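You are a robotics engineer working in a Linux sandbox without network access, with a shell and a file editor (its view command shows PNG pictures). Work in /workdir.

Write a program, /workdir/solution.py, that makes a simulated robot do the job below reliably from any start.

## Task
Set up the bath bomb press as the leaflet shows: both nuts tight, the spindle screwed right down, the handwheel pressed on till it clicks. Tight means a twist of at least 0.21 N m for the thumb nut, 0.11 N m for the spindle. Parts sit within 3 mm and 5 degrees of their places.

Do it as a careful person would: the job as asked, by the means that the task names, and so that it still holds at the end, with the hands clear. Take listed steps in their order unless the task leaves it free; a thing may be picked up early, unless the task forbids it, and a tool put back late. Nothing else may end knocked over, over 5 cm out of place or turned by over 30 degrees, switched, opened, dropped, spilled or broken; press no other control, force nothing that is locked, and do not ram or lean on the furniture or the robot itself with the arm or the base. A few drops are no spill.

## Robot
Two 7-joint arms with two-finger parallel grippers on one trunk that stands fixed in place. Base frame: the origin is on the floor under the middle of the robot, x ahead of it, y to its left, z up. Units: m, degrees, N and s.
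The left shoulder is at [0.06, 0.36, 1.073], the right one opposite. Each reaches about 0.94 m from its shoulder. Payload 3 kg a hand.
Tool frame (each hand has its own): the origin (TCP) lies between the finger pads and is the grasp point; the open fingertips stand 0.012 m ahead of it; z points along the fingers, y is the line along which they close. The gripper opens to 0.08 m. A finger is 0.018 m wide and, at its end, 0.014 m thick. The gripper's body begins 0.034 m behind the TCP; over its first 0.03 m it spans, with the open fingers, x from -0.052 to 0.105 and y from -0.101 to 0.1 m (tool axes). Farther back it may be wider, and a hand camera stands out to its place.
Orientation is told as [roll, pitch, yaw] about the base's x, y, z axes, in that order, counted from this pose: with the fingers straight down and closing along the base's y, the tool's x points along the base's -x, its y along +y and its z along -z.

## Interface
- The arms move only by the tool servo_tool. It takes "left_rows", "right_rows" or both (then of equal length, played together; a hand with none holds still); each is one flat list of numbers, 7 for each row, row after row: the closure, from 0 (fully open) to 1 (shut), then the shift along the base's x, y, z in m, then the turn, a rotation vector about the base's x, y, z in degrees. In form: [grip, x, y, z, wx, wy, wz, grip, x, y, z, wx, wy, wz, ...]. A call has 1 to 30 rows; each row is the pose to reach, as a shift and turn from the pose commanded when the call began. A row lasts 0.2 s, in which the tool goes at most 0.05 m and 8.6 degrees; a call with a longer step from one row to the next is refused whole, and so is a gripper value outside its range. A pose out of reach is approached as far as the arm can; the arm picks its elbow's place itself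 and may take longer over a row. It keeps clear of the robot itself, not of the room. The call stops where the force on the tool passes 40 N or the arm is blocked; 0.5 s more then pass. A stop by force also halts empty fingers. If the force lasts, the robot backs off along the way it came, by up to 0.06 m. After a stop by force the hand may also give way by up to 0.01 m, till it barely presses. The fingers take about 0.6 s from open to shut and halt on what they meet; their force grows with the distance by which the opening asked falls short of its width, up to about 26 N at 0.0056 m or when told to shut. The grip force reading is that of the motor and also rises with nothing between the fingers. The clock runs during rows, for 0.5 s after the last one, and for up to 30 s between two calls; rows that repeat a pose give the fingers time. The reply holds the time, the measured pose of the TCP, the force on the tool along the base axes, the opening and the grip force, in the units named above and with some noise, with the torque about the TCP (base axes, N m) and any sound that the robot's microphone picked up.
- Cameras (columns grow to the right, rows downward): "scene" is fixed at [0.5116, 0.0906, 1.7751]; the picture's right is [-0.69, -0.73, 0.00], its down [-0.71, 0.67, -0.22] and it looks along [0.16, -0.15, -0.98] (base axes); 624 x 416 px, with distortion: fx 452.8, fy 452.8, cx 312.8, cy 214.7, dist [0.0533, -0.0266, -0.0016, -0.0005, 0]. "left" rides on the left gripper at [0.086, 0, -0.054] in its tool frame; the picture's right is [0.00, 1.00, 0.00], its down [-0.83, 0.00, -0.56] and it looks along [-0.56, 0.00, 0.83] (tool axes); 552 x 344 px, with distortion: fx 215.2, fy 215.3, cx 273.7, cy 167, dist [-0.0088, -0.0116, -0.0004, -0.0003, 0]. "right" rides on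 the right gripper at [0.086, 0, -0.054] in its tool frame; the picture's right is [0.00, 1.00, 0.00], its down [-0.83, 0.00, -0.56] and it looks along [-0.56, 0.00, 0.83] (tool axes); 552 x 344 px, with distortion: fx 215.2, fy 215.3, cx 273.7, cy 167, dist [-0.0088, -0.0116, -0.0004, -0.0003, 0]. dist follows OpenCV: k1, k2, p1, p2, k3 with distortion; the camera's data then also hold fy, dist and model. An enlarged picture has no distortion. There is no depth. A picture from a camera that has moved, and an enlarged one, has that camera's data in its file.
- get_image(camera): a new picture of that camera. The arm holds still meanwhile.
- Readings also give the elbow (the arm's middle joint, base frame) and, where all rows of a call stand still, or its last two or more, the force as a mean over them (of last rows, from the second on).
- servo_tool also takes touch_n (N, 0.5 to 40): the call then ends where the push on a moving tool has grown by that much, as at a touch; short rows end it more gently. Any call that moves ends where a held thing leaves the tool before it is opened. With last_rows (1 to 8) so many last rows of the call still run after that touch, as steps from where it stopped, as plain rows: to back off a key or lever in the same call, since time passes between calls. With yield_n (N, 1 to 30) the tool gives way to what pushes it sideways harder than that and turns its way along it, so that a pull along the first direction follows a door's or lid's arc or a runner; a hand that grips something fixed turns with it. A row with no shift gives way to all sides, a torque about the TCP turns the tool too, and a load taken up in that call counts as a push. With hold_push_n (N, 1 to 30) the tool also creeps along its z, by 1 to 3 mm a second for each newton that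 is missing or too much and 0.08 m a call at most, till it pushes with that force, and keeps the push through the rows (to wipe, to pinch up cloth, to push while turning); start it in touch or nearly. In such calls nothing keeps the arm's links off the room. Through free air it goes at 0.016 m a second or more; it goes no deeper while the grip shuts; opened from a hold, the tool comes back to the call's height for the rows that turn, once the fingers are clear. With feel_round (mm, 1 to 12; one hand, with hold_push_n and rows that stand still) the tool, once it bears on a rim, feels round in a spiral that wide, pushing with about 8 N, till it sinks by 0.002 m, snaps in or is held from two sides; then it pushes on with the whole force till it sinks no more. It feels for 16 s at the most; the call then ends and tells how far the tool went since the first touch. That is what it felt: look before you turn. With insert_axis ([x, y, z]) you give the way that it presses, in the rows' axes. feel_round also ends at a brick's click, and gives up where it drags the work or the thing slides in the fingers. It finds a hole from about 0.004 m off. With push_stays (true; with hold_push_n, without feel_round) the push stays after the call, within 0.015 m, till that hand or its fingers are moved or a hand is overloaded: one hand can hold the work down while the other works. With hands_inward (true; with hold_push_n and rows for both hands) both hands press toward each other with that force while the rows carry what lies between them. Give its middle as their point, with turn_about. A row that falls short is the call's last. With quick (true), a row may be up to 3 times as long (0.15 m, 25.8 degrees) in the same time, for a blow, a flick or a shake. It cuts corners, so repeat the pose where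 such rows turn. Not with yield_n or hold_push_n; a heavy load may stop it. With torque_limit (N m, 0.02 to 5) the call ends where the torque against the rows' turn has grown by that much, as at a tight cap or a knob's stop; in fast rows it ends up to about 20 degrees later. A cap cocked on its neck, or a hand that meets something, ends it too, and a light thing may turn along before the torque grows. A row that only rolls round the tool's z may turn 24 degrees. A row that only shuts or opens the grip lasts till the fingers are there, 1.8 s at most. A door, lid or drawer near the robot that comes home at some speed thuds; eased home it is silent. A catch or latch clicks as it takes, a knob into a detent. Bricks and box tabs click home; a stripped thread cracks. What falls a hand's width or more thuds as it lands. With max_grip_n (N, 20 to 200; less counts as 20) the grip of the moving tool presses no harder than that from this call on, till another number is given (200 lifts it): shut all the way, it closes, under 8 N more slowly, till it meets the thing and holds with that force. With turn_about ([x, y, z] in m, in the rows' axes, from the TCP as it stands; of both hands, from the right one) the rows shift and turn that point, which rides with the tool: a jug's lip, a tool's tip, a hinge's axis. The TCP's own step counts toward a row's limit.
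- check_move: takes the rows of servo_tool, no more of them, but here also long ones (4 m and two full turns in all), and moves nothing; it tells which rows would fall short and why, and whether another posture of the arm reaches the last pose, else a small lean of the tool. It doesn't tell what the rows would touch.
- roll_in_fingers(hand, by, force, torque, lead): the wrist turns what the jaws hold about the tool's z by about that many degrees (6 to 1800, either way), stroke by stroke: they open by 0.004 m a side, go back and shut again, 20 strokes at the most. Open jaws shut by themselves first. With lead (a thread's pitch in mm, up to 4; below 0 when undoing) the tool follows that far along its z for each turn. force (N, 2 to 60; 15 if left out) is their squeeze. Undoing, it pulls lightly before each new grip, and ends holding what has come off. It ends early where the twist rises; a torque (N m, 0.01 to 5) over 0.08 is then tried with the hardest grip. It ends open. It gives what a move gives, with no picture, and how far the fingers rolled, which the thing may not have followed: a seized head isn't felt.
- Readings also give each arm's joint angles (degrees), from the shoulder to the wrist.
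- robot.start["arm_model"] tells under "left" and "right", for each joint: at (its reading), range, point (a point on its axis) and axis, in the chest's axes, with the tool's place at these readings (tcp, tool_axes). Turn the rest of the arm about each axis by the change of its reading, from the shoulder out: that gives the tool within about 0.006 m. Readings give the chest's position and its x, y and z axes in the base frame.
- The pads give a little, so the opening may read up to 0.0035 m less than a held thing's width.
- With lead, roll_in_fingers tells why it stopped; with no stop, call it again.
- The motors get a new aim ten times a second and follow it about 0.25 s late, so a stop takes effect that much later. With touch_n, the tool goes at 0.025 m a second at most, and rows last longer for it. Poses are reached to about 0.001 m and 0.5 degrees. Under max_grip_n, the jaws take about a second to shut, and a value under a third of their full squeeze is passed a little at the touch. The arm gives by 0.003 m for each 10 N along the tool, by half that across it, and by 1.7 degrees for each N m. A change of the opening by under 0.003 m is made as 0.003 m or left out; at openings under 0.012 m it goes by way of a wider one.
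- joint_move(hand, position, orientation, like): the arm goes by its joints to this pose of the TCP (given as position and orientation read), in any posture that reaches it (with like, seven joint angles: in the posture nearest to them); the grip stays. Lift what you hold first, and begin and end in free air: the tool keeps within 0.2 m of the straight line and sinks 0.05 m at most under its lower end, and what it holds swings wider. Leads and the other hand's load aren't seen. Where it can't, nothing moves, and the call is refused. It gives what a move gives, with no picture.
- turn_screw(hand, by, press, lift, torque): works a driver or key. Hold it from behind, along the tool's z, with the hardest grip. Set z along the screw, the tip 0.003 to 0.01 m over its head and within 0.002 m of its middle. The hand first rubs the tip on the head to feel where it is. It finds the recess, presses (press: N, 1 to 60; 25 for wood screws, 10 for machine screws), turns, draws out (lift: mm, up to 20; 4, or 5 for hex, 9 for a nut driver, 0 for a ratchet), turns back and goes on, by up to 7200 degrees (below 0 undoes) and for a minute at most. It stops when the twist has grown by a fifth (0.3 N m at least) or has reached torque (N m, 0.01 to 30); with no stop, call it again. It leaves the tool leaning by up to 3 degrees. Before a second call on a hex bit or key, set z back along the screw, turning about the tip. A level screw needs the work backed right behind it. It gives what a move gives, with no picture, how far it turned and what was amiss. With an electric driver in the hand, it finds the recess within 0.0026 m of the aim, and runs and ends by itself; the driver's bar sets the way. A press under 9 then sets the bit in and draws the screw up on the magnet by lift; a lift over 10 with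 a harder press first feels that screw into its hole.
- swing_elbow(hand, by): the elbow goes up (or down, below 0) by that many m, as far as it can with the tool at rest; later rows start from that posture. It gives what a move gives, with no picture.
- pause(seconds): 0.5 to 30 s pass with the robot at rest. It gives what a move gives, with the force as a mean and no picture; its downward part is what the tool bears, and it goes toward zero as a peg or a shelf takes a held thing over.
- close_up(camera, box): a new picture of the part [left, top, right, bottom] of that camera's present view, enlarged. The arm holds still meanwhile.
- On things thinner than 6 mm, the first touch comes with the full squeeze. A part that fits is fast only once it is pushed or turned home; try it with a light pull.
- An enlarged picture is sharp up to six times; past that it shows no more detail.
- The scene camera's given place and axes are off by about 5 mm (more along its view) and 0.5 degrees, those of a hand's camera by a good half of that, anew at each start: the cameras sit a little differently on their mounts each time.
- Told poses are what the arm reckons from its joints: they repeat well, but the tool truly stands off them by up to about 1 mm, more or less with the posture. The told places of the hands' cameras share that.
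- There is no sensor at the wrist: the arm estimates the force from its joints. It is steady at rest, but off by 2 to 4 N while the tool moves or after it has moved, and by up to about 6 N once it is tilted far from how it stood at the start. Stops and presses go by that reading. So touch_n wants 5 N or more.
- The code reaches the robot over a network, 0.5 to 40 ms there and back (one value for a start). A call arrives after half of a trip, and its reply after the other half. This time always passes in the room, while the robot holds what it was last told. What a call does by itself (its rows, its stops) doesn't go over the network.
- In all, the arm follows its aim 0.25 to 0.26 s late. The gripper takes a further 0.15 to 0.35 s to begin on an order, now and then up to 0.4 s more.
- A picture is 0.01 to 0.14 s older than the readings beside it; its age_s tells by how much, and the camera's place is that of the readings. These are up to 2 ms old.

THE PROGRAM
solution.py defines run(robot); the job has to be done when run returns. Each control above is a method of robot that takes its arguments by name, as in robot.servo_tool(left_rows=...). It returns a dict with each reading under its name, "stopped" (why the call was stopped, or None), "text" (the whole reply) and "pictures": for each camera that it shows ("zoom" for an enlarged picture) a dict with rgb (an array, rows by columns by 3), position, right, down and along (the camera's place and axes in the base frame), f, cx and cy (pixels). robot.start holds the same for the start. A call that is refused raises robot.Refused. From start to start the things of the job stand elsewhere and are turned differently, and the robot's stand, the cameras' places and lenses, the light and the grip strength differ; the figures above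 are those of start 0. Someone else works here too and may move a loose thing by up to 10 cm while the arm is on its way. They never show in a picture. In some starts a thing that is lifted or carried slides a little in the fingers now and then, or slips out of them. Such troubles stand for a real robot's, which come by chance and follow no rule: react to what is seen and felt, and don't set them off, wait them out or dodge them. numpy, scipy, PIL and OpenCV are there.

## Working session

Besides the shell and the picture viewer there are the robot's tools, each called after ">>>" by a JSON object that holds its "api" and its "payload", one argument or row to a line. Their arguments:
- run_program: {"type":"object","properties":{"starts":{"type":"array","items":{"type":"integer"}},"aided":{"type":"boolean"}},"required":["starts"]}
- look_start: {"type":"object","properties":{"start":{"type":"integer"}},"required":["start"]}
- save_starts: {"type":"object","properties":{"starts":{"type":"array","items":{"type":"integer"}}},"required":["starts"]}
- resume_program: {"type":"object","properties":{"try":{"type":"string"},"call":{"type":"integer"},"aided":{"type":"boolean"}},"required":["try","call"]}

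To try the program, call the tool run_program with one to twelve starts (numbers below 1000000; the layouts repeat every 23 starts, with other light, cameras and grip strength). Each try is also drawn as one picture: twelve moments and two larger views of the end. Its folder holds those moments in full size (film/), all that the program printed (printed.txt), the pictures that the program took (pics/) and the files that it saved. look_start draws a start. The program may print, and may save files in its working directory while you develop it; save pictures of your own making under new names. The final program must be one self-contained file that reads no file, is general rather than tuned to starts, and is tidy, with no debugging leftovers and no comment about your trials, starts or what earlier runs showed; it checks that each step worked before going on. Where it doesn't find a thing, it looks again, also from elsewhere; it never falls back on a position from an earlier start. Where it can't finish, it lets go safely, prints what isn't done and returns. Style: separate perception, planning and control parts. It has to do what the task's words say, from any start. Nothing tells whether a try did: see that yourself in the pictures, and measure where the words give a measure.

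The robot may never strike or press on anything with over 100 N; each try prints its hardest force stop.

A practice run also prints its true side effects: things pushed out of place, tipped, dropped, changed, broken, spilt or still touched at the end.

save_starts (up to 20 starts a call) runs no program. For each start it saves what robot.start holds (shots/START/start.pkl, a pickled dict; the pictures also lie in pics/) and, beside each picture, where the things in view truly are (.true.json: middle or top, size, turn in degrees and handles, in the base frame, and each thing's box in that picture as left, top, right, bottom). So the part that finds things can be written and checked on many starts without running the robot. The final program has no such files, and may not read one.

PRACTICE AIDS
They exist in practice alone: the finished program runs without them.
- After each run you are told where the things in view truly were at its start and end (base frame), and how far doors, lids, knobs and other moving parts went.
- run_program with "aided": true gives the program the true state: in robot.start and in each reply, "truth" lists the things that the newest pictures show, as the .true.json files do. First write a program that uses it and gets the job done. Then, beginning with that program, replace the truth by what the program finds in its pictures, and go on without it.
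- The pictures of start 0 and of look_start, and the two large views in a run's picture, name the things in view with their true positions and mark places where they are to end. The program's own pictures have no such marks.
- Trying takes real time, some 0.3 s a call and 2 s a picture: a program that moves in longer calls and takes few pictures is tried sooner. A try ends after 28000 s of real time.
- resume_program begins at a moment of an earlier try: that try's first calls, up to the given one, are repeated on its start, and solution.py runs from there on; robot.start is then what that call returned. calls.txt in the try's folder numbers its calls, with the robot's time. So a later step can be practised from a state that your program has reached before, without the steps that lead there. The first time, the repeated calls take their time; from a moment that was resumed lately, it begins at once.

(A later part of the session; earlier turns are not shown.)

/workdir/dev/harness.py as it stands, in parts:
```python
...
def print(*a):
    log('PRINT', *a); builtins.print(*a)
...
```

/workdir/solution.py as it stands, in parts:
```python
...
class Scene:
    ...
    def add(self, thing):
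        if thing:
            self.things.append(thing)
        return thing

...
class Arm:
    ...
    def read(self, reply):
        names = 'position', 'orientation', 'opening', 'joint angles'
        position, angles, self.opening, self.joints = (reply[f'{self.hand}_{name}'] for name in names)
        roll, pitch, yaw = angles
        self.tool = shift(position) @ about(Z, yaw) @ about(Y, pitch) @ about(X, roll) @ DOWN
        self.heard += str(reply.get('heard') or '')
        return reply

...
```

View /tmp/m.png

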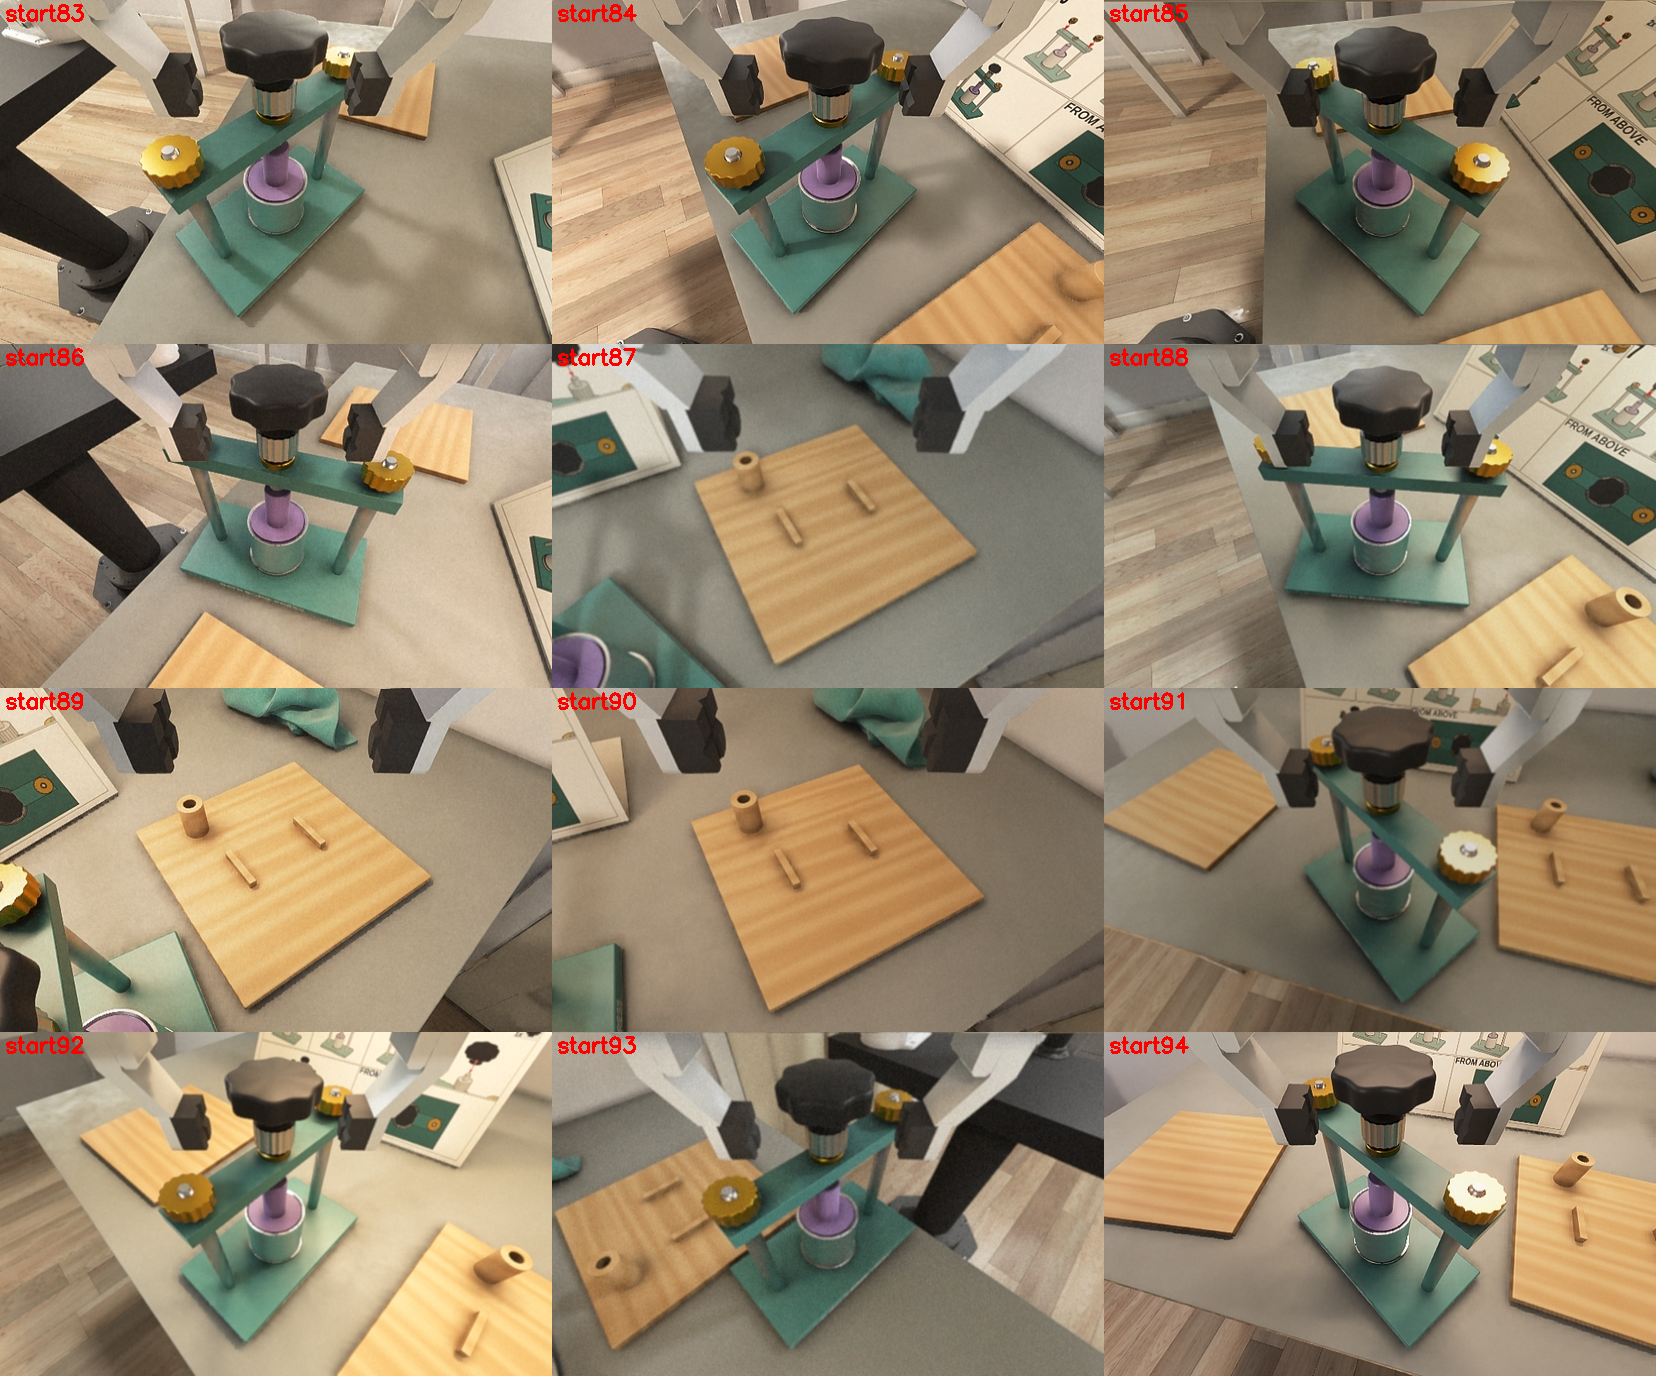

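```bash
cd /workdir && ls runs/064_start91; cat runs/064_start91/printed.txt | head -60; grep -n "not where" -B12 -A12 runs/064_start91/log.txt | cut -c1-220
```

```text
calls.txt
cases.pkl
film
film.png
log.txt
o001_findstand.jpg
o002_survey.jpg
o003_findboard.jpg
o004_survey.jpg
o005_findboard.jpg
o006_survey.jpg
o007_findleaflet.jpg
o008_survey.jpg
o009_calibrate.jpg
o010_refitboard.jpg
o011_calibrate.jpg
o012_refitboard.jpg
o013_refitstand.jpg
o014_refitholder.jpg
o015_findcup.jpg
o016_findplunger.jpg
o017_findcrossbar.jpg
o018_findthumbnut.jpg
o019_findthumbnut.jpg
o020_findhandwheel.jpg
o021_findsleeve.jpg
o022_findspindle.jpg
o023_refitstand.jpg
o024_refitstand.jpg
o025_findcup.jpg
o026_pick.jpg
o027_gaugecup.jpg
o028_measure_grip.jpg
o029_refitcup.jpg
o030_findsleeve.jpg
o031_pick.jpg
o032_gaugesleeve.jpg
o033_measure_grip.jpg
o034_refitsleeve.jpg
o035_findplunger.jpg
o036_pick.jpg
o037_gaugeplunger.jpg
o038_measure_grip.jpg
o039_refitplunger.jpg
o040_findcrossbar.jpg
o041_pick.jpg
o042_gaugecrossbar.jpg
o043_measure_grip.jpg
o044_refitcrossbar.jpg
o045_findthumbnut.jpg
o046_pick.jpg
o047_gaugethumbnut.jpg
o048_measure_grip.jpg
o049_steadied.jpg
o050_gaugethumbnut.jpg
o051_refitthumbnut.jpg
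o052_tighten.jpg
o053_tighten.jpg
o054_tighten.jpg
o055_tighten.jpg
o056_tighten.jpg
o057_tighten.jpg
o058_tighten.jpg
o059_refitthumbnut.jpg
o060_findthumbnut.jpg
o061_pick.jpg
o062_gaugethumbnut.jpg
o063_measure_grip.jpg
o064_steadied.jpg
o065_gaugethumbnut.jpg
o066_refitthumbnut.jpg
o067_tighten.jpg
o068_tighten.jpg
o069_tighten.jpg
o070_tighten.jpg
o071_tighten.jpg
o072_tighten.jpg
o073_tighten.jpg
o074_refitthumbnut.jpg
o075_findspindle.jpg
o076_pick.jpg
o077_findspindle.jpg
o078_pick.jpg
o079_gaugespindle.jpg
o080_measure_grip.jpg
o081_refitstand.jpg
o082_findstand.jpg
o083_findspindle.jpg
o084_pick.jpg
o085_gaugespindle.jpg
o086_measure_grip.jpg
o087_steadied.jpg
o088_gaugespindle.jpg
o089_refitspindle.jpg
o090_tighten.jpg
o091_tighten.jpg
o092_tighten.jpg
o093_tighten.jpg
o094_refitspindle.jpg
o095_findhandwheel.jpg
o096_pick.jpg
o097_gaugehandwheel.jpg
o098_measure_grip.jpg
o099_steadied.jpg
o100_gaugehandwheel.jpg
o101_refithandwheel.jpg
o102_refithandwheel.jpg
o103_refitstand.jpg
pics
printed.txt
solution.py
state_0.pkl
state_1.pkl
state_2.pkl
state_3.pkl
state_4.pkl
state_5.pkl
state_6.pkl
state_7.pkl
state_8.pkl
state_s.pkl
Trouble: the press is not where it was.
The press is set up.
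150- 1181/1557 #431   plan spindle right cost 2.4 lean 18 w64/74 final False
151- 1211/1573 #436    refine in pick spindle [ 0.8534 -0.1022  0.764 ] t90 by [ 0.1 -0.1 -0.8] e0.71 c1.00 n90 o76 [array([ 0.21, -0.71, -0.06,  0.08,  0.02,  0.  ]), array([ 0.22,  0.16,  0.01, -0.01,  0.02,  0.  ])]
152- 1216/1577 #438     take p [ 0.8502 -0.1023  0.7725] lean 17.7 open 0.0636 bottom 24.1
153- 1230/1592 #445      . servo_tool {'touch_n': 7} stopped in row 10 (right hand): force changed by as much as was asked; cp now lies on the row's line, as far along as the tool got
154- 1230/1592 #445     creep touched True p [ 0.6884 -0.1057  0.7731] lean 4.7 open 0.0636 bottom 23.9 short [-0.4 -0.1 -4.5]
155- 1241/1600 #452    find  spindle [ 0.7014 -0.1188  0.763 ] t90 e0.61 c1.00 n243 o77
156- 1241/1611 #452   plan spindle right cost 4.5 lean 30 w28/38 final True
157- 1257/1619 #456   JM [21.8, 30.805278706144605, 0, 122.6, 18.9, -2.8, -48.3] [5.8, 32.4, 17.9, 121.3, 32.8, -1.9, -59.9]
158- 1258/1621 #458    refine in pick spindle [ 0.7006 -0.1181  0.7635] t90 by [-0.8  0.7  0.5] e0.71 c1.00 n89 o78 [array([ 0.08,  0.68,  0.  , -0.05,  0.  ,  0.  ]), array([ 0.42, -0.07,  0.08,  0.01,  0.05, -0.  ])]
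159- 1263/1623 #460     take p [ 0.6889 -0.1283  0.7714] lean 30.5 open 0.0270 bottom 23.6
160- 1282/1643 #470    gauge spindle [0.6655 0.0726 0.9391] t3 e0.58 c1.00 n64 slid [-0.3  0.2  0.6] [0.3 2.9 0.5] o79
161- 1282/1643 #470    refine in measure_grip crossbar [0.6647 0.0724 0.8827] t0 by [ 0.2 -0.2  0. ] e0.13 c0.44 n29 o80 
162: 1282/1643 #470 PRINT Trouble: the press is not where it was.
163- 1307/1668 #481      . servo_tool {'touch_n': 7} stopped in row 10 (right hand): force changed by as much as was asked; cp now lies on the row's line, as far along as the tool got
164- 1307/1668 #481     creep touched True p [ 0.689  -0.1288  0.7714] lean 30.8 open 0.0270 bottom 23.8 short [ 0.  -0.6 -3.9]
165- 1327/1681 #494    refit True stand [0.6608 0.073  0.8222] t0 e0.62 c0.78 n449 o81
166- 1338/1689 #502    find  stand [0.6606 0.0732 0.8221] t0 e0.59 c0.75 n1251 o82
167- 1338/1689 #502   find_stand fitted 6
168- 1354/1699 #512    find  spindle [ 0.7057 -0.1237  0.7636] t90 e0.62 c1.00 n238 o83
169- 1354/1708 #512   plan spindle right cost 4.6 lean 45 w28/38 final True
170- 1381/1722 #521    refine in pick spindle [ 0.7057 -0.1234  0.7639] t90 by [-0.   0.2  0.3] e0.58 c1.00 n125 o84 [array([ 0.09,  0.07, -0.03, -0.  ,  0.01,  0.01]), array([ 0.25,  0.16, -0.03, -0.01,  0.03, -0.  ])]
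171- 1386/1725 #523     take p [ 0.6927 -0.1368  0.7706] lean 45.4 open 0.0271 bottom 24.0
172- 1400/1738 #530    gauge spindle [0.6599 0.0737 0.9395] t0 e0.79 c1.00 n116 slid [-0.7  0.   0.8] [ 0.2 -0.  -0.2] o85
173- 1400/1738 #530    refine in measure_grip crossbar [0.66   0.0739 0.8827] t0 by [0.3 1.4 0. ] e0.69 c0.83 n121 o86 
174- 1408/1745 #535    refine in steadied stand [0.6609 0.0745 0.8222] t0 by [-0. -0. -0.] e0.41 c1.00 n149 o87 [array([-0.35, -1.84, -0.68, -0.05,  0.17, -0.2 ])]
```

```bash
cd /workdir && python3 - <<'E'
import glob,cv2,numpy as np
ims=[]
for s in (87,89,90):
    fs=sorted(glob.glob(f'runs/064_start{s}/pics/*.png'))
    print(fs[-4:])
    ims.append(cv2.resize(cv2.imread(fs[-2]),(736,459)))
ims.append(cv2.resize(cv2.imread('runs/064_start91/o080_measure_grip.jpg'),(736,459)))
cv2.imwrite('/tmp/m.png',np.vstack([np.hstack(ims[:2]),np.hstack(ims[2:])]))
E
```

```text
['runs/064_start87/pics/765_zoom.png', 'runs/064_start87/pics/774_zoom.png', 'runs/064_start87/pics/777_zoom.png', 'runs/064_start87/pics/781_zoom.png']
['runs/064_start89/pics/746_zoom.png', 'runs/064_start89/pics/755_zoom.png', 'runs/064_start89/pics/762_zoom.png', 'runs/064_start89/pics/766_zoom.png']
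['runs/064_start90/pics/622_zoom.png', 'runs/064_start90/pics/633_zoom.png', 'runs/064_start90/pics/637_zoom.png', 'runs/064_start90/pics/640_zoom.png']
```

View /tmp/m.png

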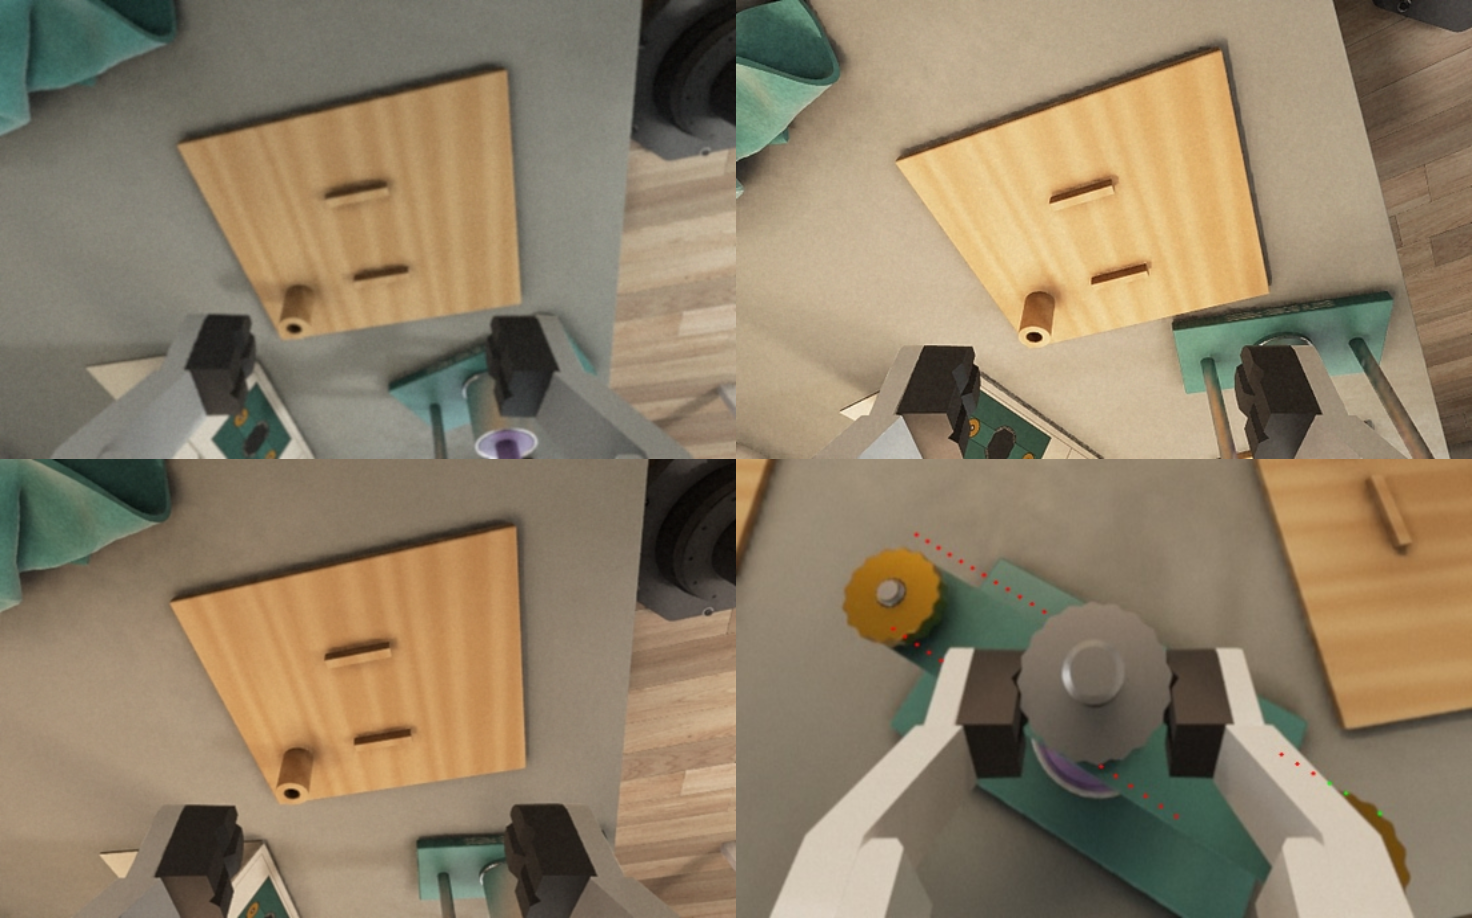

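```bash
cd /workdir && cat src/p6_task.py
```

```text
# ======================================================================================
# The job
# ======================================================================================

# Heights are those of the part's underside over the table: where it meets its guide,
# where it comes to rest when let go, and where it ends up.
Step = namedtuple('Step', 'name shape guide along entry rest seat lead torque', defaults=(None, None))
STEPS = [
    Step('cup in the ring', CUP, STAND, 0, 20, 14, 14),
    Step('sleeve over the cup', SLEEVE, CUP, 0, 46, 20, 20),
    Step('plunger in the sleeve', PLUNGER, SLEEVE, 0, 77, 46, 46),
    Step('crossbar on the posts', CROSSBAR, STAND, 0, 165, 135, 135),
    Step('first thumb nut tight', NUT, STAND, POSTS[0], 165, 154.5, 147, 1.25, 0.21),
    Step('second thumb nut tight', NUT, STAND, POSTS[1], 165, 154.5, 147, 1.25, 0.21),
    Step('spindle screwed down', SPINDLE, CROSSBAR, 0, 152, 130, 120, 1.75, 0.11),
    Step('handwheel pressed on', WHEEL, SPINDLE, 0, 184, 174, 173),
]
SCREW_GRIPS = {NUT: 0.0155, SPINDLE: 0.051}
CLOSE_FITS = (NUT, SPINDLE, WHEEL)
TORQUE_MARGINS = (0.09, 0.07, 0.05)
ATTEMPTS = 6


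class Job:
    def __init__(self, robot):
        self.robot, self.scene = robot, Scene()
        self.arms = {hand: Arm(robot, hand) for hand in SIDES}
        self.last_seen, self.close_views, self.failed_picks = {}, [], []
        self.board_home = self.taken_from = None

    # ---- Moving and looking ----

    def park(self, arm):
        if not arm.parked:
            arm.travel(parking(arm.hand), self.scene.things)

    def use(self, hand):
        """This arm, once the other is out of its way."""
        for arm in self.arms.values():
            if arm.hand != hand:
                self.park(arm)
        return self.arms[hand]

    def hands(self):
        """Both hands, the one at work first."""
        return sorted(SIDES, key=lambda hand: self.arms[hand].parked)

    def views_of(self, thing, distance=0.17, count=2, margin=0.025, hand=None):
        """Pictures of a thing from different sides, with the hand that is at work if it is near enough."""
        far = {name: length(thing.centre - SHOULDERS[name]) + 0.08 * arm.parked for name, arm in self.arms.items()}
        arm = self.use(hand or min(far, key=far.get))
        arm.set_opening(max(arm.opening, 0.06))
        views = []
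        for tool in viewpoints(arm.hand, thing, self.scene.things, distance, arm.tool, count):
            arm.travel(tool, self.scene.things)
            views.append(arm.look(thing.centre, thing.shape.radius + margin))
        return views

    def overview(self, spot):
        return self.views_of(Thing(BOARD, shift([spot[0], spot[1], TABLE])), distance=0.36, count=3, margin=0.02)

    # ---- Finding things ----

    def scan(self, hand):
        """Wide pictures of the table from this hand, which also set its camera's colour balance."""
        arm, side, views = self.use(hand), SIDES[hand], []
        arm.camera = Camera()
        arm.set_opening(FULL_OPENING)
        for x, y, yaw in ((0.53, 0.25, 0), (0.64, 0.35, -12), (0.66, 0.10, 0)):
            arm.travel(upright(np.array([x, side * y, 1.12]), side * yaw), [])
            views.append(arm.look())
        arm.camera.balance(views)
        return views

    def calibrate(self, hand):
        """Works out how this hand's camera sits on its mount, from views all round the stand; returns the views."""
        stand, things = self.scene.stand, self.scene.things
        views = self.views_of(stand, distance=0.2, count=4, margin=0, hand=hand)
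        refine([stand], views, things, FLAT, (6, 4, 3, 2, 1.5, 1, 0.7, 0.7), cameras=[self.arms[hand].camera])
        if not convincing(match(stand, views, things)) or any(absent(match(stand, [view], things)) for view in views):
            raise Trouble('the stand has been moved')
        return views

    def survey(self):
        """Finds the stand, the boards, what is round about and the parts."""
        scene = self.scene = Scene()
        scans = [self.scan(hand) for hand in SIDES]
        views, cameras = sum(scans, []), [arm.camera for arm in self.arms.values()]
        for shape, area in ((STAND, WORK_AREA), (BOARD, WORK_AREA), (BOARD, WORK_AREA), (LEAFLET, BACK_AREA)):
            finds = (find(shape, some, scene.things, area, hints=shape is LEAFLET) for some in (views, *scans))
            scene.add(next(filter(None, finds), None))
            refine(scene.things, views, [], FLAT, (6, 4, 3, 2, 1.5), cameras=cameras)
        boards, stands = scene.loose(BOARD), scene.loose(STAND)
        stand = scene.stand = stands[0] if stands else scene.add(self.search(STAND))
        bare = [view.without(scene.things) for view in views]
        scene.edge = find_table_edge(bare, min(thing.centre[0] for thing in (stand, *boards)) - 0.1)
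        wall = scene.add(find_wall(bare, scene.edge))
        for arm in self.arms.values():
            arm.wall = origin(wall.pose)[1]
        close, overviews = [], {}
        for hand in reversed(SIDES):
            close += self.calibrate(hand)
            for board in (board for board in boards if nearer_hand(board.centre) == hand):
                overviews[board] = self.overview(board.centre)
                if not refit(board, overviews[board], scene.things, FLAT, 8 * MM, (0, 90)):
                    overviews[board] = self.track_down(board, [])
        refit(stand, close, scene.things, FLAT)
        scene.things += find_fixtures(boards, sum(overviews.values(), [])) if boards else []
        self.find_parts(overviews)

    def find_parts(self, overviews):
        """Finds each part in the pictures of the boards, or else by a search that begins at its likelier board."""
        scene, missing = self.scene, []
        boards = sorted(overviews, key=lambda board: any(rider.shape is RAILS for rider in scene.riders(board)))
        for shape in (CUP, PLUNGER, CROSSBAR, NUT, NUT, WHEEL, SLEEVE, SPINDLE):
            likely = boards if shape in (CUP, SLEEVE, PLUNGER) else boards[::-1]
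            finds = (find(shape, overviews[board], scene.things, scene.table_around(board.centre, 0.24))
                     for board in likely)
            if not scene.add(next(filter(None, finds), None)):
                missing.append(shape)
                self.last_seen.update({shape: board.centre for board in likely[:1]})
        for shape in missing:
            with contextlib.suppress(Trouble):
                self.search(shape)

    def candidates(self, shape):
        """What shows up where a thing was last seen, then on the press, and then all over the table."""
        scene = self.scene
        spots = list(grid((0.66, 0.86), (0, 0.22, -0.22, 0.44, -0.44), [TABLE]))
        if shape in self.last_seen:
            last = self.last_seen[shape]
            spots = [last, *sorted(spots, key=lambda spot: length(spot - last))]
        for number, spot in enumerate(spots):
            views, area = self.overview(spot), scene.table_around(spot, 0.2)
            if number == 0 and scene.stand:
                yield find(shape, views, scene.things, area)
                yield self.find_on_press(shape, self.views_of(scene.stand, distance=0.24, count=3))
            yield find(shape, views, scene.things, area, hints=shape is not STAND)

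    def find_on_press(self, shape, views):
        return find(shape, views, self.scene.things, around(self.scene.stand.centre, 0.15), press=self.scene.press)

    def search(self, shape):
        for thing in filter(None, self.candidates(shape)):
            if shape is STAND or self.inspect(self.scene.add(thing)):
                return thing
        raise Trouble(f'the {shape.name} is nowhere to be seen')

    def inspect(self, part):
        """Measures a loose part from close by; forgets it if it is gone. Tells whether it was there."""
        scene = self.scene
        press = scene.press if nearest(part.centre[None], scene.press, 0.05) < 0.04 else ()
        self.close_views = self.views_of(part)
        found = find(part.shape, self.close_views, scene.others(part), around(part.centre, 0.04), part.pose, press)
        if found:
            part.pose = found.pose
        else:
            self.lose(part)
        return bool(found)

    def lose(self, part):
        self.last_seen[part.shape] = part.centre
        self.scene.forget(part)

    def locate(self, shape, goal):
        """A loose part of this shape, freshly measured; of two, one that blocks the goal, or else the freer one."""
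        def priority(part):
            return misfit(part, goal)[0] < 0.03, nearest(part.centre[None], self.scene.others(part), 0.05)

        for part in sorted(self.scene.loose(shape), key=priority, reverse=True)[:1]:
            if self.inspect(part):
                return part
        return self.search(shape)

    def track_down(self, plate, load):
        """Searches round about for the stand or a board that has been moved with its load; returns the views."""
        views = self.overview(plate.centre)
        found = find(plate.shape, views, [thing for thing in self.scene.others(plate) if thing not in load])
        if not found:
            raise Trouble(f'the {plate.shape.name} is not where it was')
        alike = found.pose @ about(Z, np.arange(0, 360, 90 if plate.shape is BOARD else 180))
        plate.pose = min(alike, key=lambda pose: length(turn_between(plate.pose, pose)))
        return views

    def find_stand(self):
        """Measures the stand again, wherever it went, and checks the parts on it."""
        scene, stand = self.scene, self.scene.stand
        before, views = stand.pose, self.views_of(stand, distance=0.22, margin=0.01)
        there = refit(stand, views, scene.things, FLAT, 8 * MM, (0, -6, 6))
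        if not there or match(stand, views, scene.things).edges < 0.6:
            views = self.track_down(stand, scene.fitted)
        scene.carry(scene.fitted, stand.pose @ np.linalg.inv(before))
        self.review(views)

    def find_board(self, holder):
        """Measures the board with the holder again, and returns it."""
        scene = self.scene
        board = min(scene.loose(BOARD), key=lambda board: length(board.centre - holder.centre))
        before, load = board.pose, scene.riders(board)
        if not refit(board, self.overview(board.centre), scene.things, FLAT, 8 * MM):
            self.track_down(board, load)
        scene.carry(load, board.pose @ np.linalg.inv(before))
        return board

    def review(self, views):
        """Reopens the last steps if their parts have left the press, and aren't just hidden by a fallen one."""
        scene = self.scene

        def last_is_gone():
            return scene.fitted and doubtful(match(scene.fitted[-1], views, scene.things, 2))

        if last_is_gone() and self.remaining:
            shape = self.remaining[0].shape
            lost = len(scene.loose(shape)) < sum(step.shape is shape for step in self.remaining)
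            if lost and scene.add(self.find_on_press(shape, views)):
                return
        while last_is_gone():
            scene.fitted.pop()

    # ---- Making room ----

    def drag(self, handle, slide, moving):
        """Slides the stand by the wall of its ring, or a board by its holder; tells whether there was a way."""
        plan = plan_drag(handle, slide, self.scene.things, moving)
        if plan is None:
            return False
        hand, tool, opening = plan
        arm = self.use(hand)
        arm.set_opening(opening)
        arm.travel(tool @ shift(-0.02 * Z), self.scene.things)
        if not refit(handle, [arm.look(origin(tool), 0.07)], self.scene.things, GUIDE):
            raise Trouble(f'the {handle.shape.name} is not where it was')
        if arm.creep(tool):
            raise Trouble(f'the fingers met something above the {handle.shape.name}')
        if handle.shape is STAND:
            arm.creep(shift(-(RING_HOVER + 4 * MM) * Z) @ tool)
            arm.nudge(1.5 * MM * Z)
        arm.set_opening(0)
        start = arm.tool
        if arm.opening > 4 * MM:
            lift = (3 if handle.shape is STAND else 1) * MM * Z
            arm.play(shift(lift) @ leg(hand, start, shift(slide) @ start, 5 * MM), touch_n=32)
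            self.scene.carry(moving, shift((origin(arm.tool) - origin(start)) * (1, 1, 0)))
        arm.set_opening(opening)
        arm.nudge(-APPROACH * axis_of(arm.tool))
        return True

    def bring_stand_near(self):
        """Screwing needs the hand straight over the work, so the stand has to be within that reach."""
        scene = self.scene
        screws = scene.loose(NUT) + scene.loose(SPINDLE)
        hand = nearer_hand(np.mean([thing.centre for thing in screws or [scene.stand]], 0))
        for tolerance in (0.008, 0.012, 0.012, 0.012):
            slide = stand_slide(scene.stand, scene.things, scene.edge, hand)
            if length(slide) < tolerance or not self.drag(scene.stand, slide, [scene.stand]):
                return
            self.find_stand()

    def bring_board_near(self):
        """Slides the board with the holder toward the robot; tells whether it moved."""
        scene = self.scene
        for holder in scene.loose(HOLDER):
            board = self.find_board(holder)
            home, slide = board.centre, board_slide(board, scene.things, scene.edge)
            if length(slide) > 0.01 and self.drag(holder, slide, [board, *scene.riders(board)]):
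                self.board_home = home
                self.find_board(holder)
                return True
        return False

    def put_board_back(self):
        holder = self.scene.loose(HOLDER)[0]
        for tolerance in (0.01, 0.02, 0.02):
            board = self.find_board(holder)
            slide = (self.board_home - board.centre) * (1, 1, 0)
            if length(slide) < tolerance:
                return
            if not self.drag(holder, slide, [board, *self.scene.riders(board)]):
                break
        raise Trouble('the board does not slide back')

    # ---- Handling parts ----

    def goal(self, step, height, guide=None):
        """The pose on the press, at a height in mm, that a step's part is to take."""
        guide = guide or self.scene.stand
        point = to_world(guide.pose, step.along * MM * X)
        return shift([point[0], point[1], TABLE + height * MM]) @ about(Z, heading(axis_of(self.scene.stand.pose, 0)))

    def pick(self, part, move):
        """Grasps a part and lifts it clear, after a last look from just above it."""
        arm, before = self.use(move.hand), part.pose
        arm.set_opening(move.opening)
        arm.travel(move.pick @ shift(-APPROACH * Z), self.scene.things)
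        view = arm.look(part.centre, part.shape.radius + 0.02)
        earlier = [view.detached() for view in self.close_views]
        refine([part], [*earlier, view], self.scene.things, LOOSE, (2, 1.5, 1, 0.7),
               cameras=[view.camera for view in earlier], play=ARM_PLAY)
        if absent(match(part, [view], self.scene.things)):
            raise Trouble(f'the {part.shape.name} has been moved')
        tool = part.pose @ relative(before, move.pick)
        if arm.creep(tool) and length(origin(tool) - origin(arm.tool)) > 3 * MM:
            raise Trouble(f'the fingers met something beside the {part.shape.name}')
        arm.take(part, move.width)
        arm.held.pose = move.twist @ arm.held.pose
        self.lose(part)
        self.taken_from = arm.part.pose
        arm.nudge(0.05 * Z)
        return arm

    def watch(self, arm, change):
        """A picture from the idle hand of the part that this arm holds over the press; None if it has no room."""
        idle = next(other for other in self.arms.values() if other is not arm)
        point, working = arm.part.centre - 0.02 * Z, arm_things(arm.hand, arm.tool, arm.opening)
        tool = side_view(idle.hand, point, self.scene.things + working)
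        if tool is None:
            return None
        idle.set_opening(FULL_OPENING)
        idle.travel(tool, self.scene.things + working)
        view = idle.look(point, 0.065)
        idle.travel(parking(idle.hand), self.scene.things + working)
        view.hands = view.hands + working
        press = [Thing(thing.shape, change @ thing.pose) for thing in self.scene.press]
        return steadied(view, press, [arm.part])

    def measure_grip(self, arm, guide):
        """Sees how the part sits in the fingers; returns its guide as seen from that hand."""
        view = arm.look(arm.part.centre - 0.01 * Z, arm.held.shape.radius + 0.02)
        part = gauge(arm.held, [view], self.scene.things) or arm.part
        seen, others = Thing(guide.shape, guide.pose), [part, *self.scene.others(guide)]
        refine([seen], [view], others, GUIDE, (2, 1.5, 1, 0.7, 0.5))
        found = match(seen, [view], others)
        if absent(found):
            raise Trouble('the press is not where it was')
        if found.count < 20 or doubtful(found):
            seen = guide
        if part.shape in CLOSE_FITS and (aside := self.watch(arm, seen.pose @ np.linalg.inv(guide.pose))):
            part = gauge(arm.held, [view, aside], self.scene.things) or part
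        if axis_of(part.pose) @ axis_of(arm.part.pose) < 0:
            raise Trouble(f'the {part.shape.name} is held the wrong way up')
        arm.held.pose = relative(view.tool, part.pose)
        return seen

    def let_go(self, arm, opening):
        """Opens the fingers and backs away; returns the part where it was left."""
        part = self.scene.add(arm.part)
        arm.release(opening)
        arm.nudge(-APPROACH * axis_of(arm.tool), 0.008)
        return part

    def put_down(self, arm, opening, targets):
        """Sets the held part down at the first of these resting poses that the hand can reach, or else where it lay."""
        plans = (plan_placing(arm.hand, arm.held, opening, target, self.scene.things) for target in targets)
        back = self.taken_from @ np.linalg.inv(arm.held.pose)
        arm.travel(shift(0.025 * Z) @ next((tool for tool in plans if tool is not None), back), self.scene.things)
        for floor in (TABLE + 0.01, TABLE):
            lowest = to_world(arm.part.pose, arm.held.shape.skin)[:, 2].min()
            if arm.creep(shift((floor - 4 * MM - lowest) * Z) @ arm.tool, touch=7):
                break
        return self.let_go(arm, opening)

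    def insert(self, arm, step, opening):
        """Lowers the held part onto its guide, steering by a picture that shows both."""
        things = self.scene.things
        guide = next(thing for thing in self.scene.press if thing.shape is step.guide)
        tool = plan_placing(arm.hand, arm.held, opening, self.goal(step, step.rest, guide), things)
        if tool is None:
            raise Trouble(f'the {step.shape.name} cannot be fitted as it is held')
        hover = shift((step.entry + 15 - step.rest) * MM * Z + sidestep(arm.hand, step.shape, guide)) @ tool

        def aim(height):
            return aligned(arm.part, self.goal(step, height, seen)) @ np.linalg.inv(arm.held.pose)

        def depth():
            return step.entry - (origin(arm.part.pose)[2] - TABLE) / MM

        enough = step.entry - step.rest - 2.5
        for _ in range(3):
            arm.travel(hover, things)
            seen = self.measure_grip(arm, guide)
            above = aim(step.entry + 5)
            arm.settle(above)
            arm.creep(aim(step.rest - 3), touch=8)
            touching = arm.tool
            if depth() < enough:
                arm.push_down(10, feel_round=3)
            if depth() >= enough:
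                return self.let_go(arm, opening)
            arm.settle(touching)
            arm.settle(shift(0.01 * Z) @ above)
        raise Trouble(f'the {step.shape.name} would not go in')

    def bring(self, step):
        """Takes a step's part to its place on the press, by way of rests where need be."""
        goal = self.goal(step, step.rest)
        for _ in range(5):
            part = self.locate(step.shape, goal)
            move = plan_move(part, goal, self.scene, self.failed_picks)
            awkward = move is None or move.cost > AWKWARD
            by_board = any(length(part.centre - rails.centre) < 0.22 for rails in self.scene.loose(RAILS))
            if awkward and by_board and self.board_home is None and self.bring_board_near():
                continue
            move = move or plan_rescue(part, self.scene, self.failed_picks)
            if move is None:
                raise Trouble(f'there is no way to take the {step.shape.name}')
            self.failed_picks.append(move.pick)
            arm = self.pick(part, move)
            self.failed_picks.clear()
            if move.final:
                return self.insert(arm, step, move.opening)
            self.put_down(arm, move.opening, [move.target, *resting_poses(part, self.scene)])
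        raise Trouble(f'the {step.shape.name} keeps landing badly')

    def sits(self, part, step, highest, slant):
        """Whether a part is seen on its guide, no higher than this (mm) and no more slanted."""
        if not refit(part, self.views_of(part), self.scene.things, LOOSE):
            return False
        aside, above, angle = misfit(part, self.goal(step, step.seat))
        return aside < 7 * MM and -3 * MM < above < (highest - step.seat) * MM and angle < slant

    def stand_over(self, point, opening, part):
        """Brings a hand straight over a point of a part; returns the arm and its pose at that point."""
        plan = plan_overhead(point, opening, self.scene.others(part), self.hands())
        if plan is None:
            raise Trouble(f'no hand can stand over the {part.shape.name}')
        arm, tool = self.use(plan[0]), plan[1]
        arm.set_opening(opening)
        arm.travel(shift(0.025 * Z) @ tool, self.scene.things)
        return arm, tool

    def tighten(self, part, step):
        """Screws a part down till it stands still under more than the step's torque.

        Where the fingers slide on a part that is down, a smaller margin is tried.
        """
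        def height():
            return max(step.seat, (origin(part.pose)[2] - TABLE) / MM)

        def grip_point():
            return np.append(part.centre[:2], TABLE + height() * MM + SCREW_GRIPS[step.shape])

        arm, tool = self.stand_over(grip_point(), PINCHES[step.shape][0].width * MM + 0.012, part)
        margins, stops, rounds_down = list(TORQUE_MARGINS), 0, 0
        for _ in range(9):
            view = arm.look(part.centre, part.shape.radius + 0.01)
            refine([part], [view], self.scene.things, ON_THREAD, (2, 1.5, 1, 0.7))
            if absent(match(part, [view], self.scene.things)):
                raise Trouble(f'the {step.shape.name} is not where it was')
            tool = shift(grip_point() - origin(tool)) @ tool
            if origin(arm.tool)[2] > origin(tool)[2] + 5 * MM and arm.creep(shift(MM * Z) @ tool):
                raise Trouble(f'the fingers met something beside the {step.shape.name}')
            arm.settle(tool)
            down = height() < step.seat + 0.8
            tight, turned = arm.screw(360 if down else 720, step.lead, step.torque + margins[0])
            part.pose = shift(-min(turned / 360 * step.lead, height() - step.seat) * MM * Z) @ part.pose
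            stops = stops + 1 if tight else 0
            if stops >= (1 if down and turned < 45 else 2):
                arm.nudge(APPROACH * Z, 0.008)
                return
            rounds_down += down and not tight
            if rounds_down > 1 and not tight and len(margins) > 1:
                margins.pop(0)
        raise Trouble(f'the {step.shape.name} does not get tight')

    def press_home(self, part):
        """Presses on the handwheel with shut fingers till it clicks."""
        arm, tool = self.stand_over(origin(part.pose) + (WHEEL.solids[0].high + 0.0125) * Z, 0, part)
        arm.creep(shift(-6 * MM * Z) @ tool)
        for force in (18, 26, 30):
            if not self.clicked():
                arm.push_down(force)
        arm.nudge(APPROACH * Z, 0.008)
        if not self.clicked():
            raise Trouble('the handwheel did not click')

    def clicked(self):
        return any(sound in arm.heard for arm in self.arms.values() for sound in ('snap', 'click'))

    # ---- The steps ----

    def placed(self, step):
        """The step's part, if it is on its guide already, as after a fall or a halt."""
        goal = self.goal(step, step.rest)
        part = next((part for part in self.scene.loose(step.shape) if misfit(part, goal)[0] < 7 * MM), None)
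        if part:
            return part if self.sits(part, step, step.entry - 1, 12) else None
        if length((self.last_seen.get(step.shape, X) - origin(goal))[:2]) < 0.03:
            part = Thing(step.shape, goal)
            return self.scene.add(part) if self.sits(part, step, step.entry - 1, 12) else None
        return None

    def carry_out(self, step):
        part = self.placed(step)
        if part is None:
            if step.shape is WHEEL:
                for arm in self.arms.values():
                    arm.heard = ''
            part = self.bring(step)
            if not self.sits(part, step, step.entry - 1, 12):
                raise Trouble(f'the {step.shape.name} is not on its guide')
        if step.lead:
            self.tighten(part, step)
        elif step.shape is WHEEL:
            self.press_home(part)
        if step.rest != step.seat and not self.sits(part, step, step.seat + 2.5, 7):
            raise Trouble(f'the {step.shape.name} is not right down')
        self.scene.fitted.append(part)

    def next_step(self):
        if self.remaining:
            self.carry_out(self.remaining[0])
        if not self.remaining:
            self.find_stand()

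    @property
    def remaining(self):
        return STEPS[len(self.scene.fitted):]

    def recover(self):
        """Frees the hands after trouble, and sees where the press is now."""
        for arm in self.arms.values():
            arm.read(self.robot.pause(seconds=1))
            if arm.held and arm.empty:
                arm.dropped, arm.held = arm.part, None
            if arm.dropped:
                self.last_seen[arm.dropped.shape], arm.dropped = arm.dropped.centre, None
            if arm.held:
                arm.nudge(0.03 * Z)
                self.put_down(arm, min(arm.opening + 0.012, FULL_OPENING), resting_poses(arm.part, self.scene))
            elif origin(arm.tool)[2] < 1.0:
                arm.set_opening(min(arm.opening + 0.008 * (arm.closure == 1), FULL_OPENING))
                arm.nudge(-0.03 * axis_of(arm.tool))
            else:
                arm.raise_elbow()
        if self.scene.stand:
            self.find_stand()

    def attempt(self, action, *arguments):
        """Runs an action till it succeeds; tells whether it did."""
        for number in range(ATTEMPTS):
            try:
                if number:
                    self.recover()
                action(*arguments)
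                return True
            except (Trouble, self.robot.Refused) as trouble:
                print(f'Trouble: {trouble}.')
        return False

    def withdraw(self):
        if any(arm.held for arm in self.arms.values()):
            self.recover()
        for arm in self.arms.values():
            self.park(arm)

    def run(self):
        if self.attempt(self.survey) and self.attempt(self.bring_stand_near):
            for _ in range(2 * len(STEPS)):
                if not self.remaining or not self.attempt(self.next_step):
                    break
        self.attempt(self.withdraw)
        if self.board_home is not None:
            self.attempt(self.put_board_back)
            self.attempt(self.withdraw)
        if self.remaining:
            print('Not done: ' + ', '.join(step.name for step in self.remaining) + '.')
        else:
            print('The press is set up.')


def run(robot):
    Job(robot).run()
```

```bash
cd /workdir && python3 - <<'E'
import glob,cv2,numpy as np
ims=[]
for s in (87,89,90):
    fs=sorted(glob.glob(f'runs/064_start{s}/o*refitstand.jpg'))
    im=cv2.imread(fs[-1]); print(fs[-1],im.shape)
    ims.append(cv2.resize(im,(1400,int(1400*im.shape[0]/im.shape[1]))))
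cv2.imwrite('/tmp/m.png',np.vstack(ims))
E
./build final; wc solution.py; awk 'length>120{print FILENAME": "FNR}' solution.py; python3 -m pyflakes solution.py 2>&1 | head; python3 - <<'E'
import ast,re,collections
src=open('/workdir/solution.py').read()
t=ast.parse(src)
names=collections.Counter(re.findall(r'[A-Za-z_]\w*',src))
defs=set()
for n in ast.walk(t):
    if isinstance(n,(ast.FunctionDef,ast.ClassDef)): defs.add(n.name)
    if isinstance(n,ast.Name) and isinstance(n.ctx,ast.Store): defs.add(n.id)
    if isinstance(n,ast.Attribute) and isinstance(n.ctx,ast.Store): defs.add(n.attr)
    if isinstance(n,ast.alias): defs.add((n.asname or n.name).split('.')[-1])
    if isinstance(n,ast.arg): defs.add(n.arg)
print([d for d in defs if names[d]<2])
# unused args
for n in ast.walk(t):
    if isinstance(n,ast.FunctionDef):
        used={m.id for m in ast.walk(n) if isinstance(m,ast.Name) and isinstance(m.ctx,ast.Load)}
        st={m.id for m in ast.walk(n) if isinstance(m,ast.Name) and isinstance(m.ctx,ast.Store)}
        for a in n.args.args:
            if a.arg not in used and a.arg!='self': print('arg',n.name,a.arg)
        for s in st-used:
            if s!='_': print('var',n.name,s)
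E
grep -n -i -E "open\(|start [0-9]|trial|debug|truth|pickle|print\(" solution.py; grep -n "#" solution.py | cut -c1-170
```

```text
runs/064_start87/o115_refitstand.jpg (344, 1104, 3)
runs/064_start89/o103_refitstand.jpg (344, 1104, 3)
runs/064_start90/o097_refitstand.jpg (344, 1104, 3)
  2230  13350 110786 solution.py
python3.13: No module named pyflakes
[]
753:        trials = shift(twists[..., :3] + centres) @ turn(twists[..., 3:]) @ shift(-centres) @ poses[:, None]
754:        scores = agreement(shape, trials.reshape(-1, 4, 4), views, 0.7 * size).reshape(len(poses), -1)
755:        poses = trials[np.arange(len(poses)), scores.argmax(1)]
1359:    def into_the_open(self):
1387:    return move or handling.into_the_open()
1392:    return Handling(part, scene, rough_grasps(part.shape), failed).into_the_open()
2205:                print(f'Trouble: {trouble}.')
2224:            print('Not done: ' + ', '.join(step.name for step in self.remaining) + '.')
2226:            print('The press is set up.')
16:# ======================================================================================
17:# Geometry: metres and degrees; a pose is a 4 x 4 matrix, or a stack of them
18:# ======================================================================================
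192:# ======================================================================================
193:# Models: solids and edges of the parts, in millimetres from the middle of their base
194:# ======================================================================================
362:# ======================================================================================
363:# Perception
364:# ======================================================================================
366:# Bounds on log(red / green), log(blue / green) and log(green), against the table's grey.
377:# The share of its edges that a thing has to show: to count as found, or to be worth a closer look.
381:# How far a pose may be from its guess: shifts (m) and turns (degrees) along three axes.
801:        # The disc fits either way round, and only its hub tells which is right.
837:    # The spindle's ridges also fit wrong leans, which must not crowd out the usual one.
940:# ======================================================================================
941:# Planning
942:# ======================================================================================
957:# Where a thing may be pinched: the height on its axis and its width there (mm), and a cost.
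958:# skew: how the jaws lie to the axis; twist: by how much they turn the thing as they shut.
1003:        # A wrist that is nearly straight doesn't swivel round, but bends backward.
1488:# ======================================================================================
1489:# Control
1490:# ======================================================================================
1659:# ======================================================================================
1660:# The job
1661:# ======================================================================================
1663:# Heights are those of the part's underside over the table: where it meets its guide,
1664:# where it comes to rest when let go, and where it ends up.
1689:    # ---- Moving and looking ----
1720:    # ---- Finding things ----
1878:    # ---- Making room ----
1940:    # ---- Handling parts ----
2137:    # ---- The steps ----
```

View /tmp/m.png

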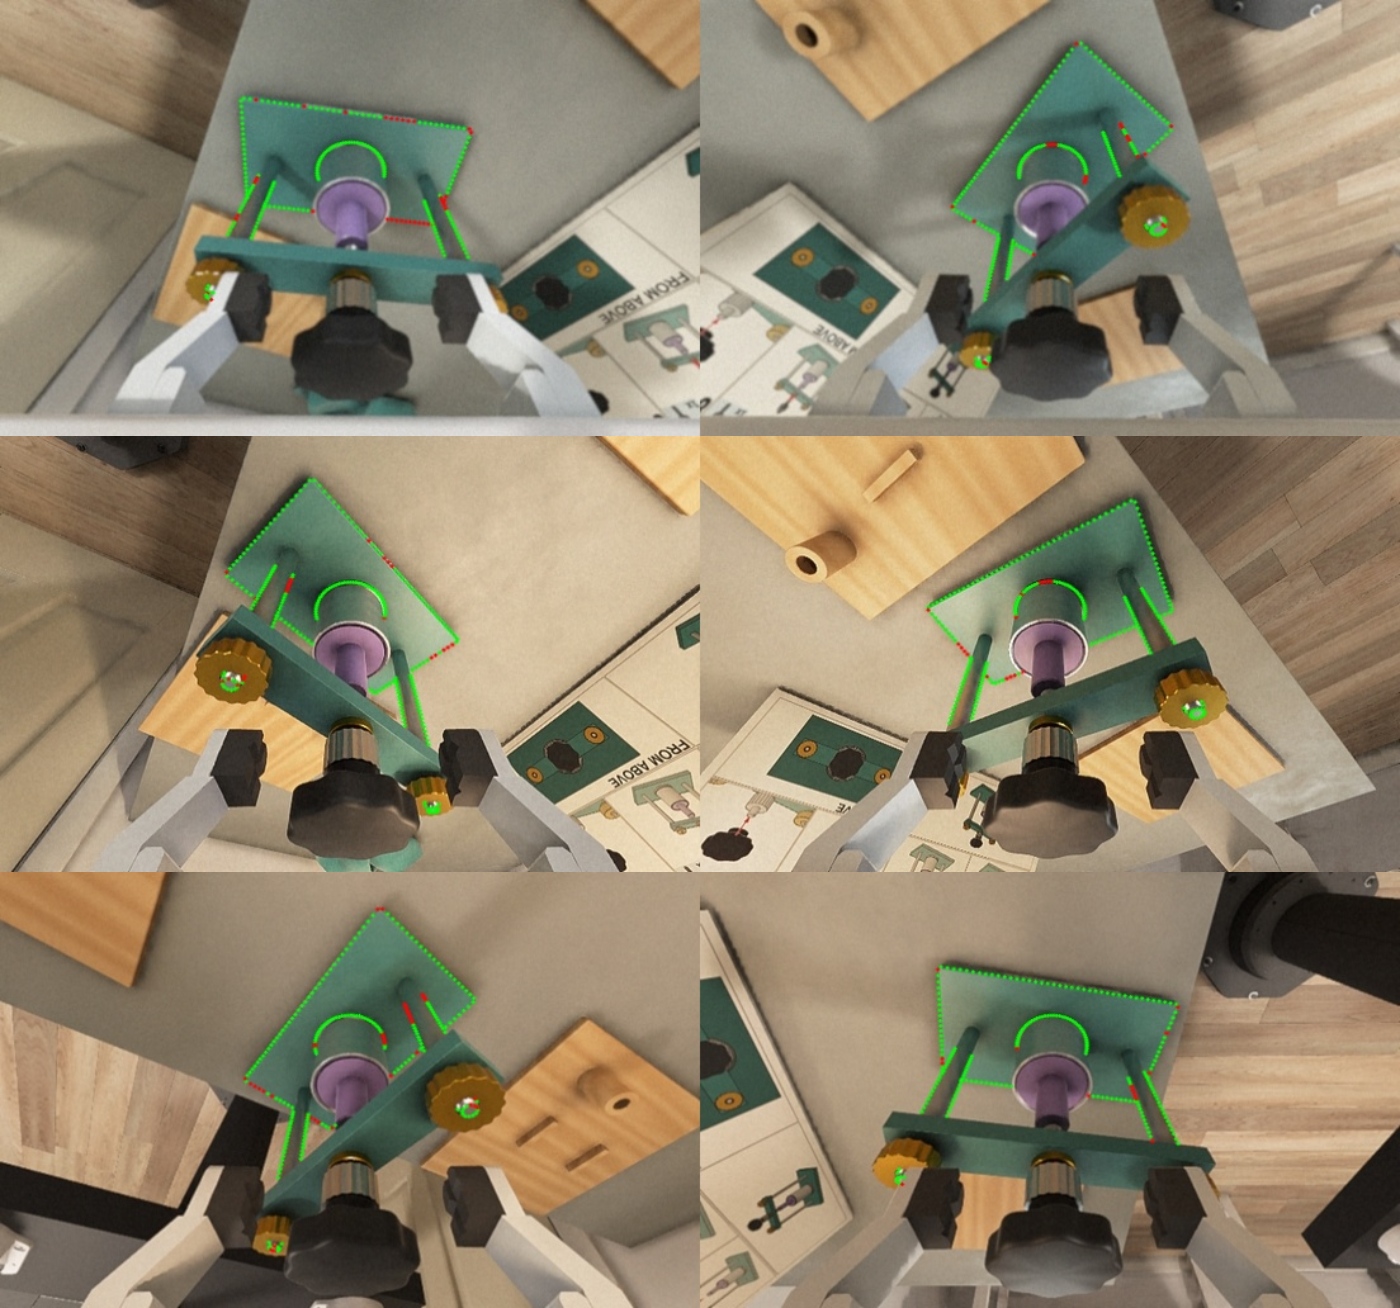

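```bash
cd /workdir && mkdir -p versions && cp -r src versions/src_065 && cp solution.py versions/final_065.py && head -16 solution.py && tail -5 solution.py
```

```text
"""Assembles the bath bomb press.

The parts are found by fitting their edges to pictures from the hand cameras. Grasps
and paths are planned against a model of the hands, the arms and everything found.
Each step is checked by touch and by sight before the next one begins.
"""
import contextlib
import copy
import functools
from collections import namedtuple

import cv2
import numpy as np
from scipy.spatial.transform import Rotation

# ======================================================================================
            print('The press is set up.')


def run(robot):
    Job(robot).run()
```

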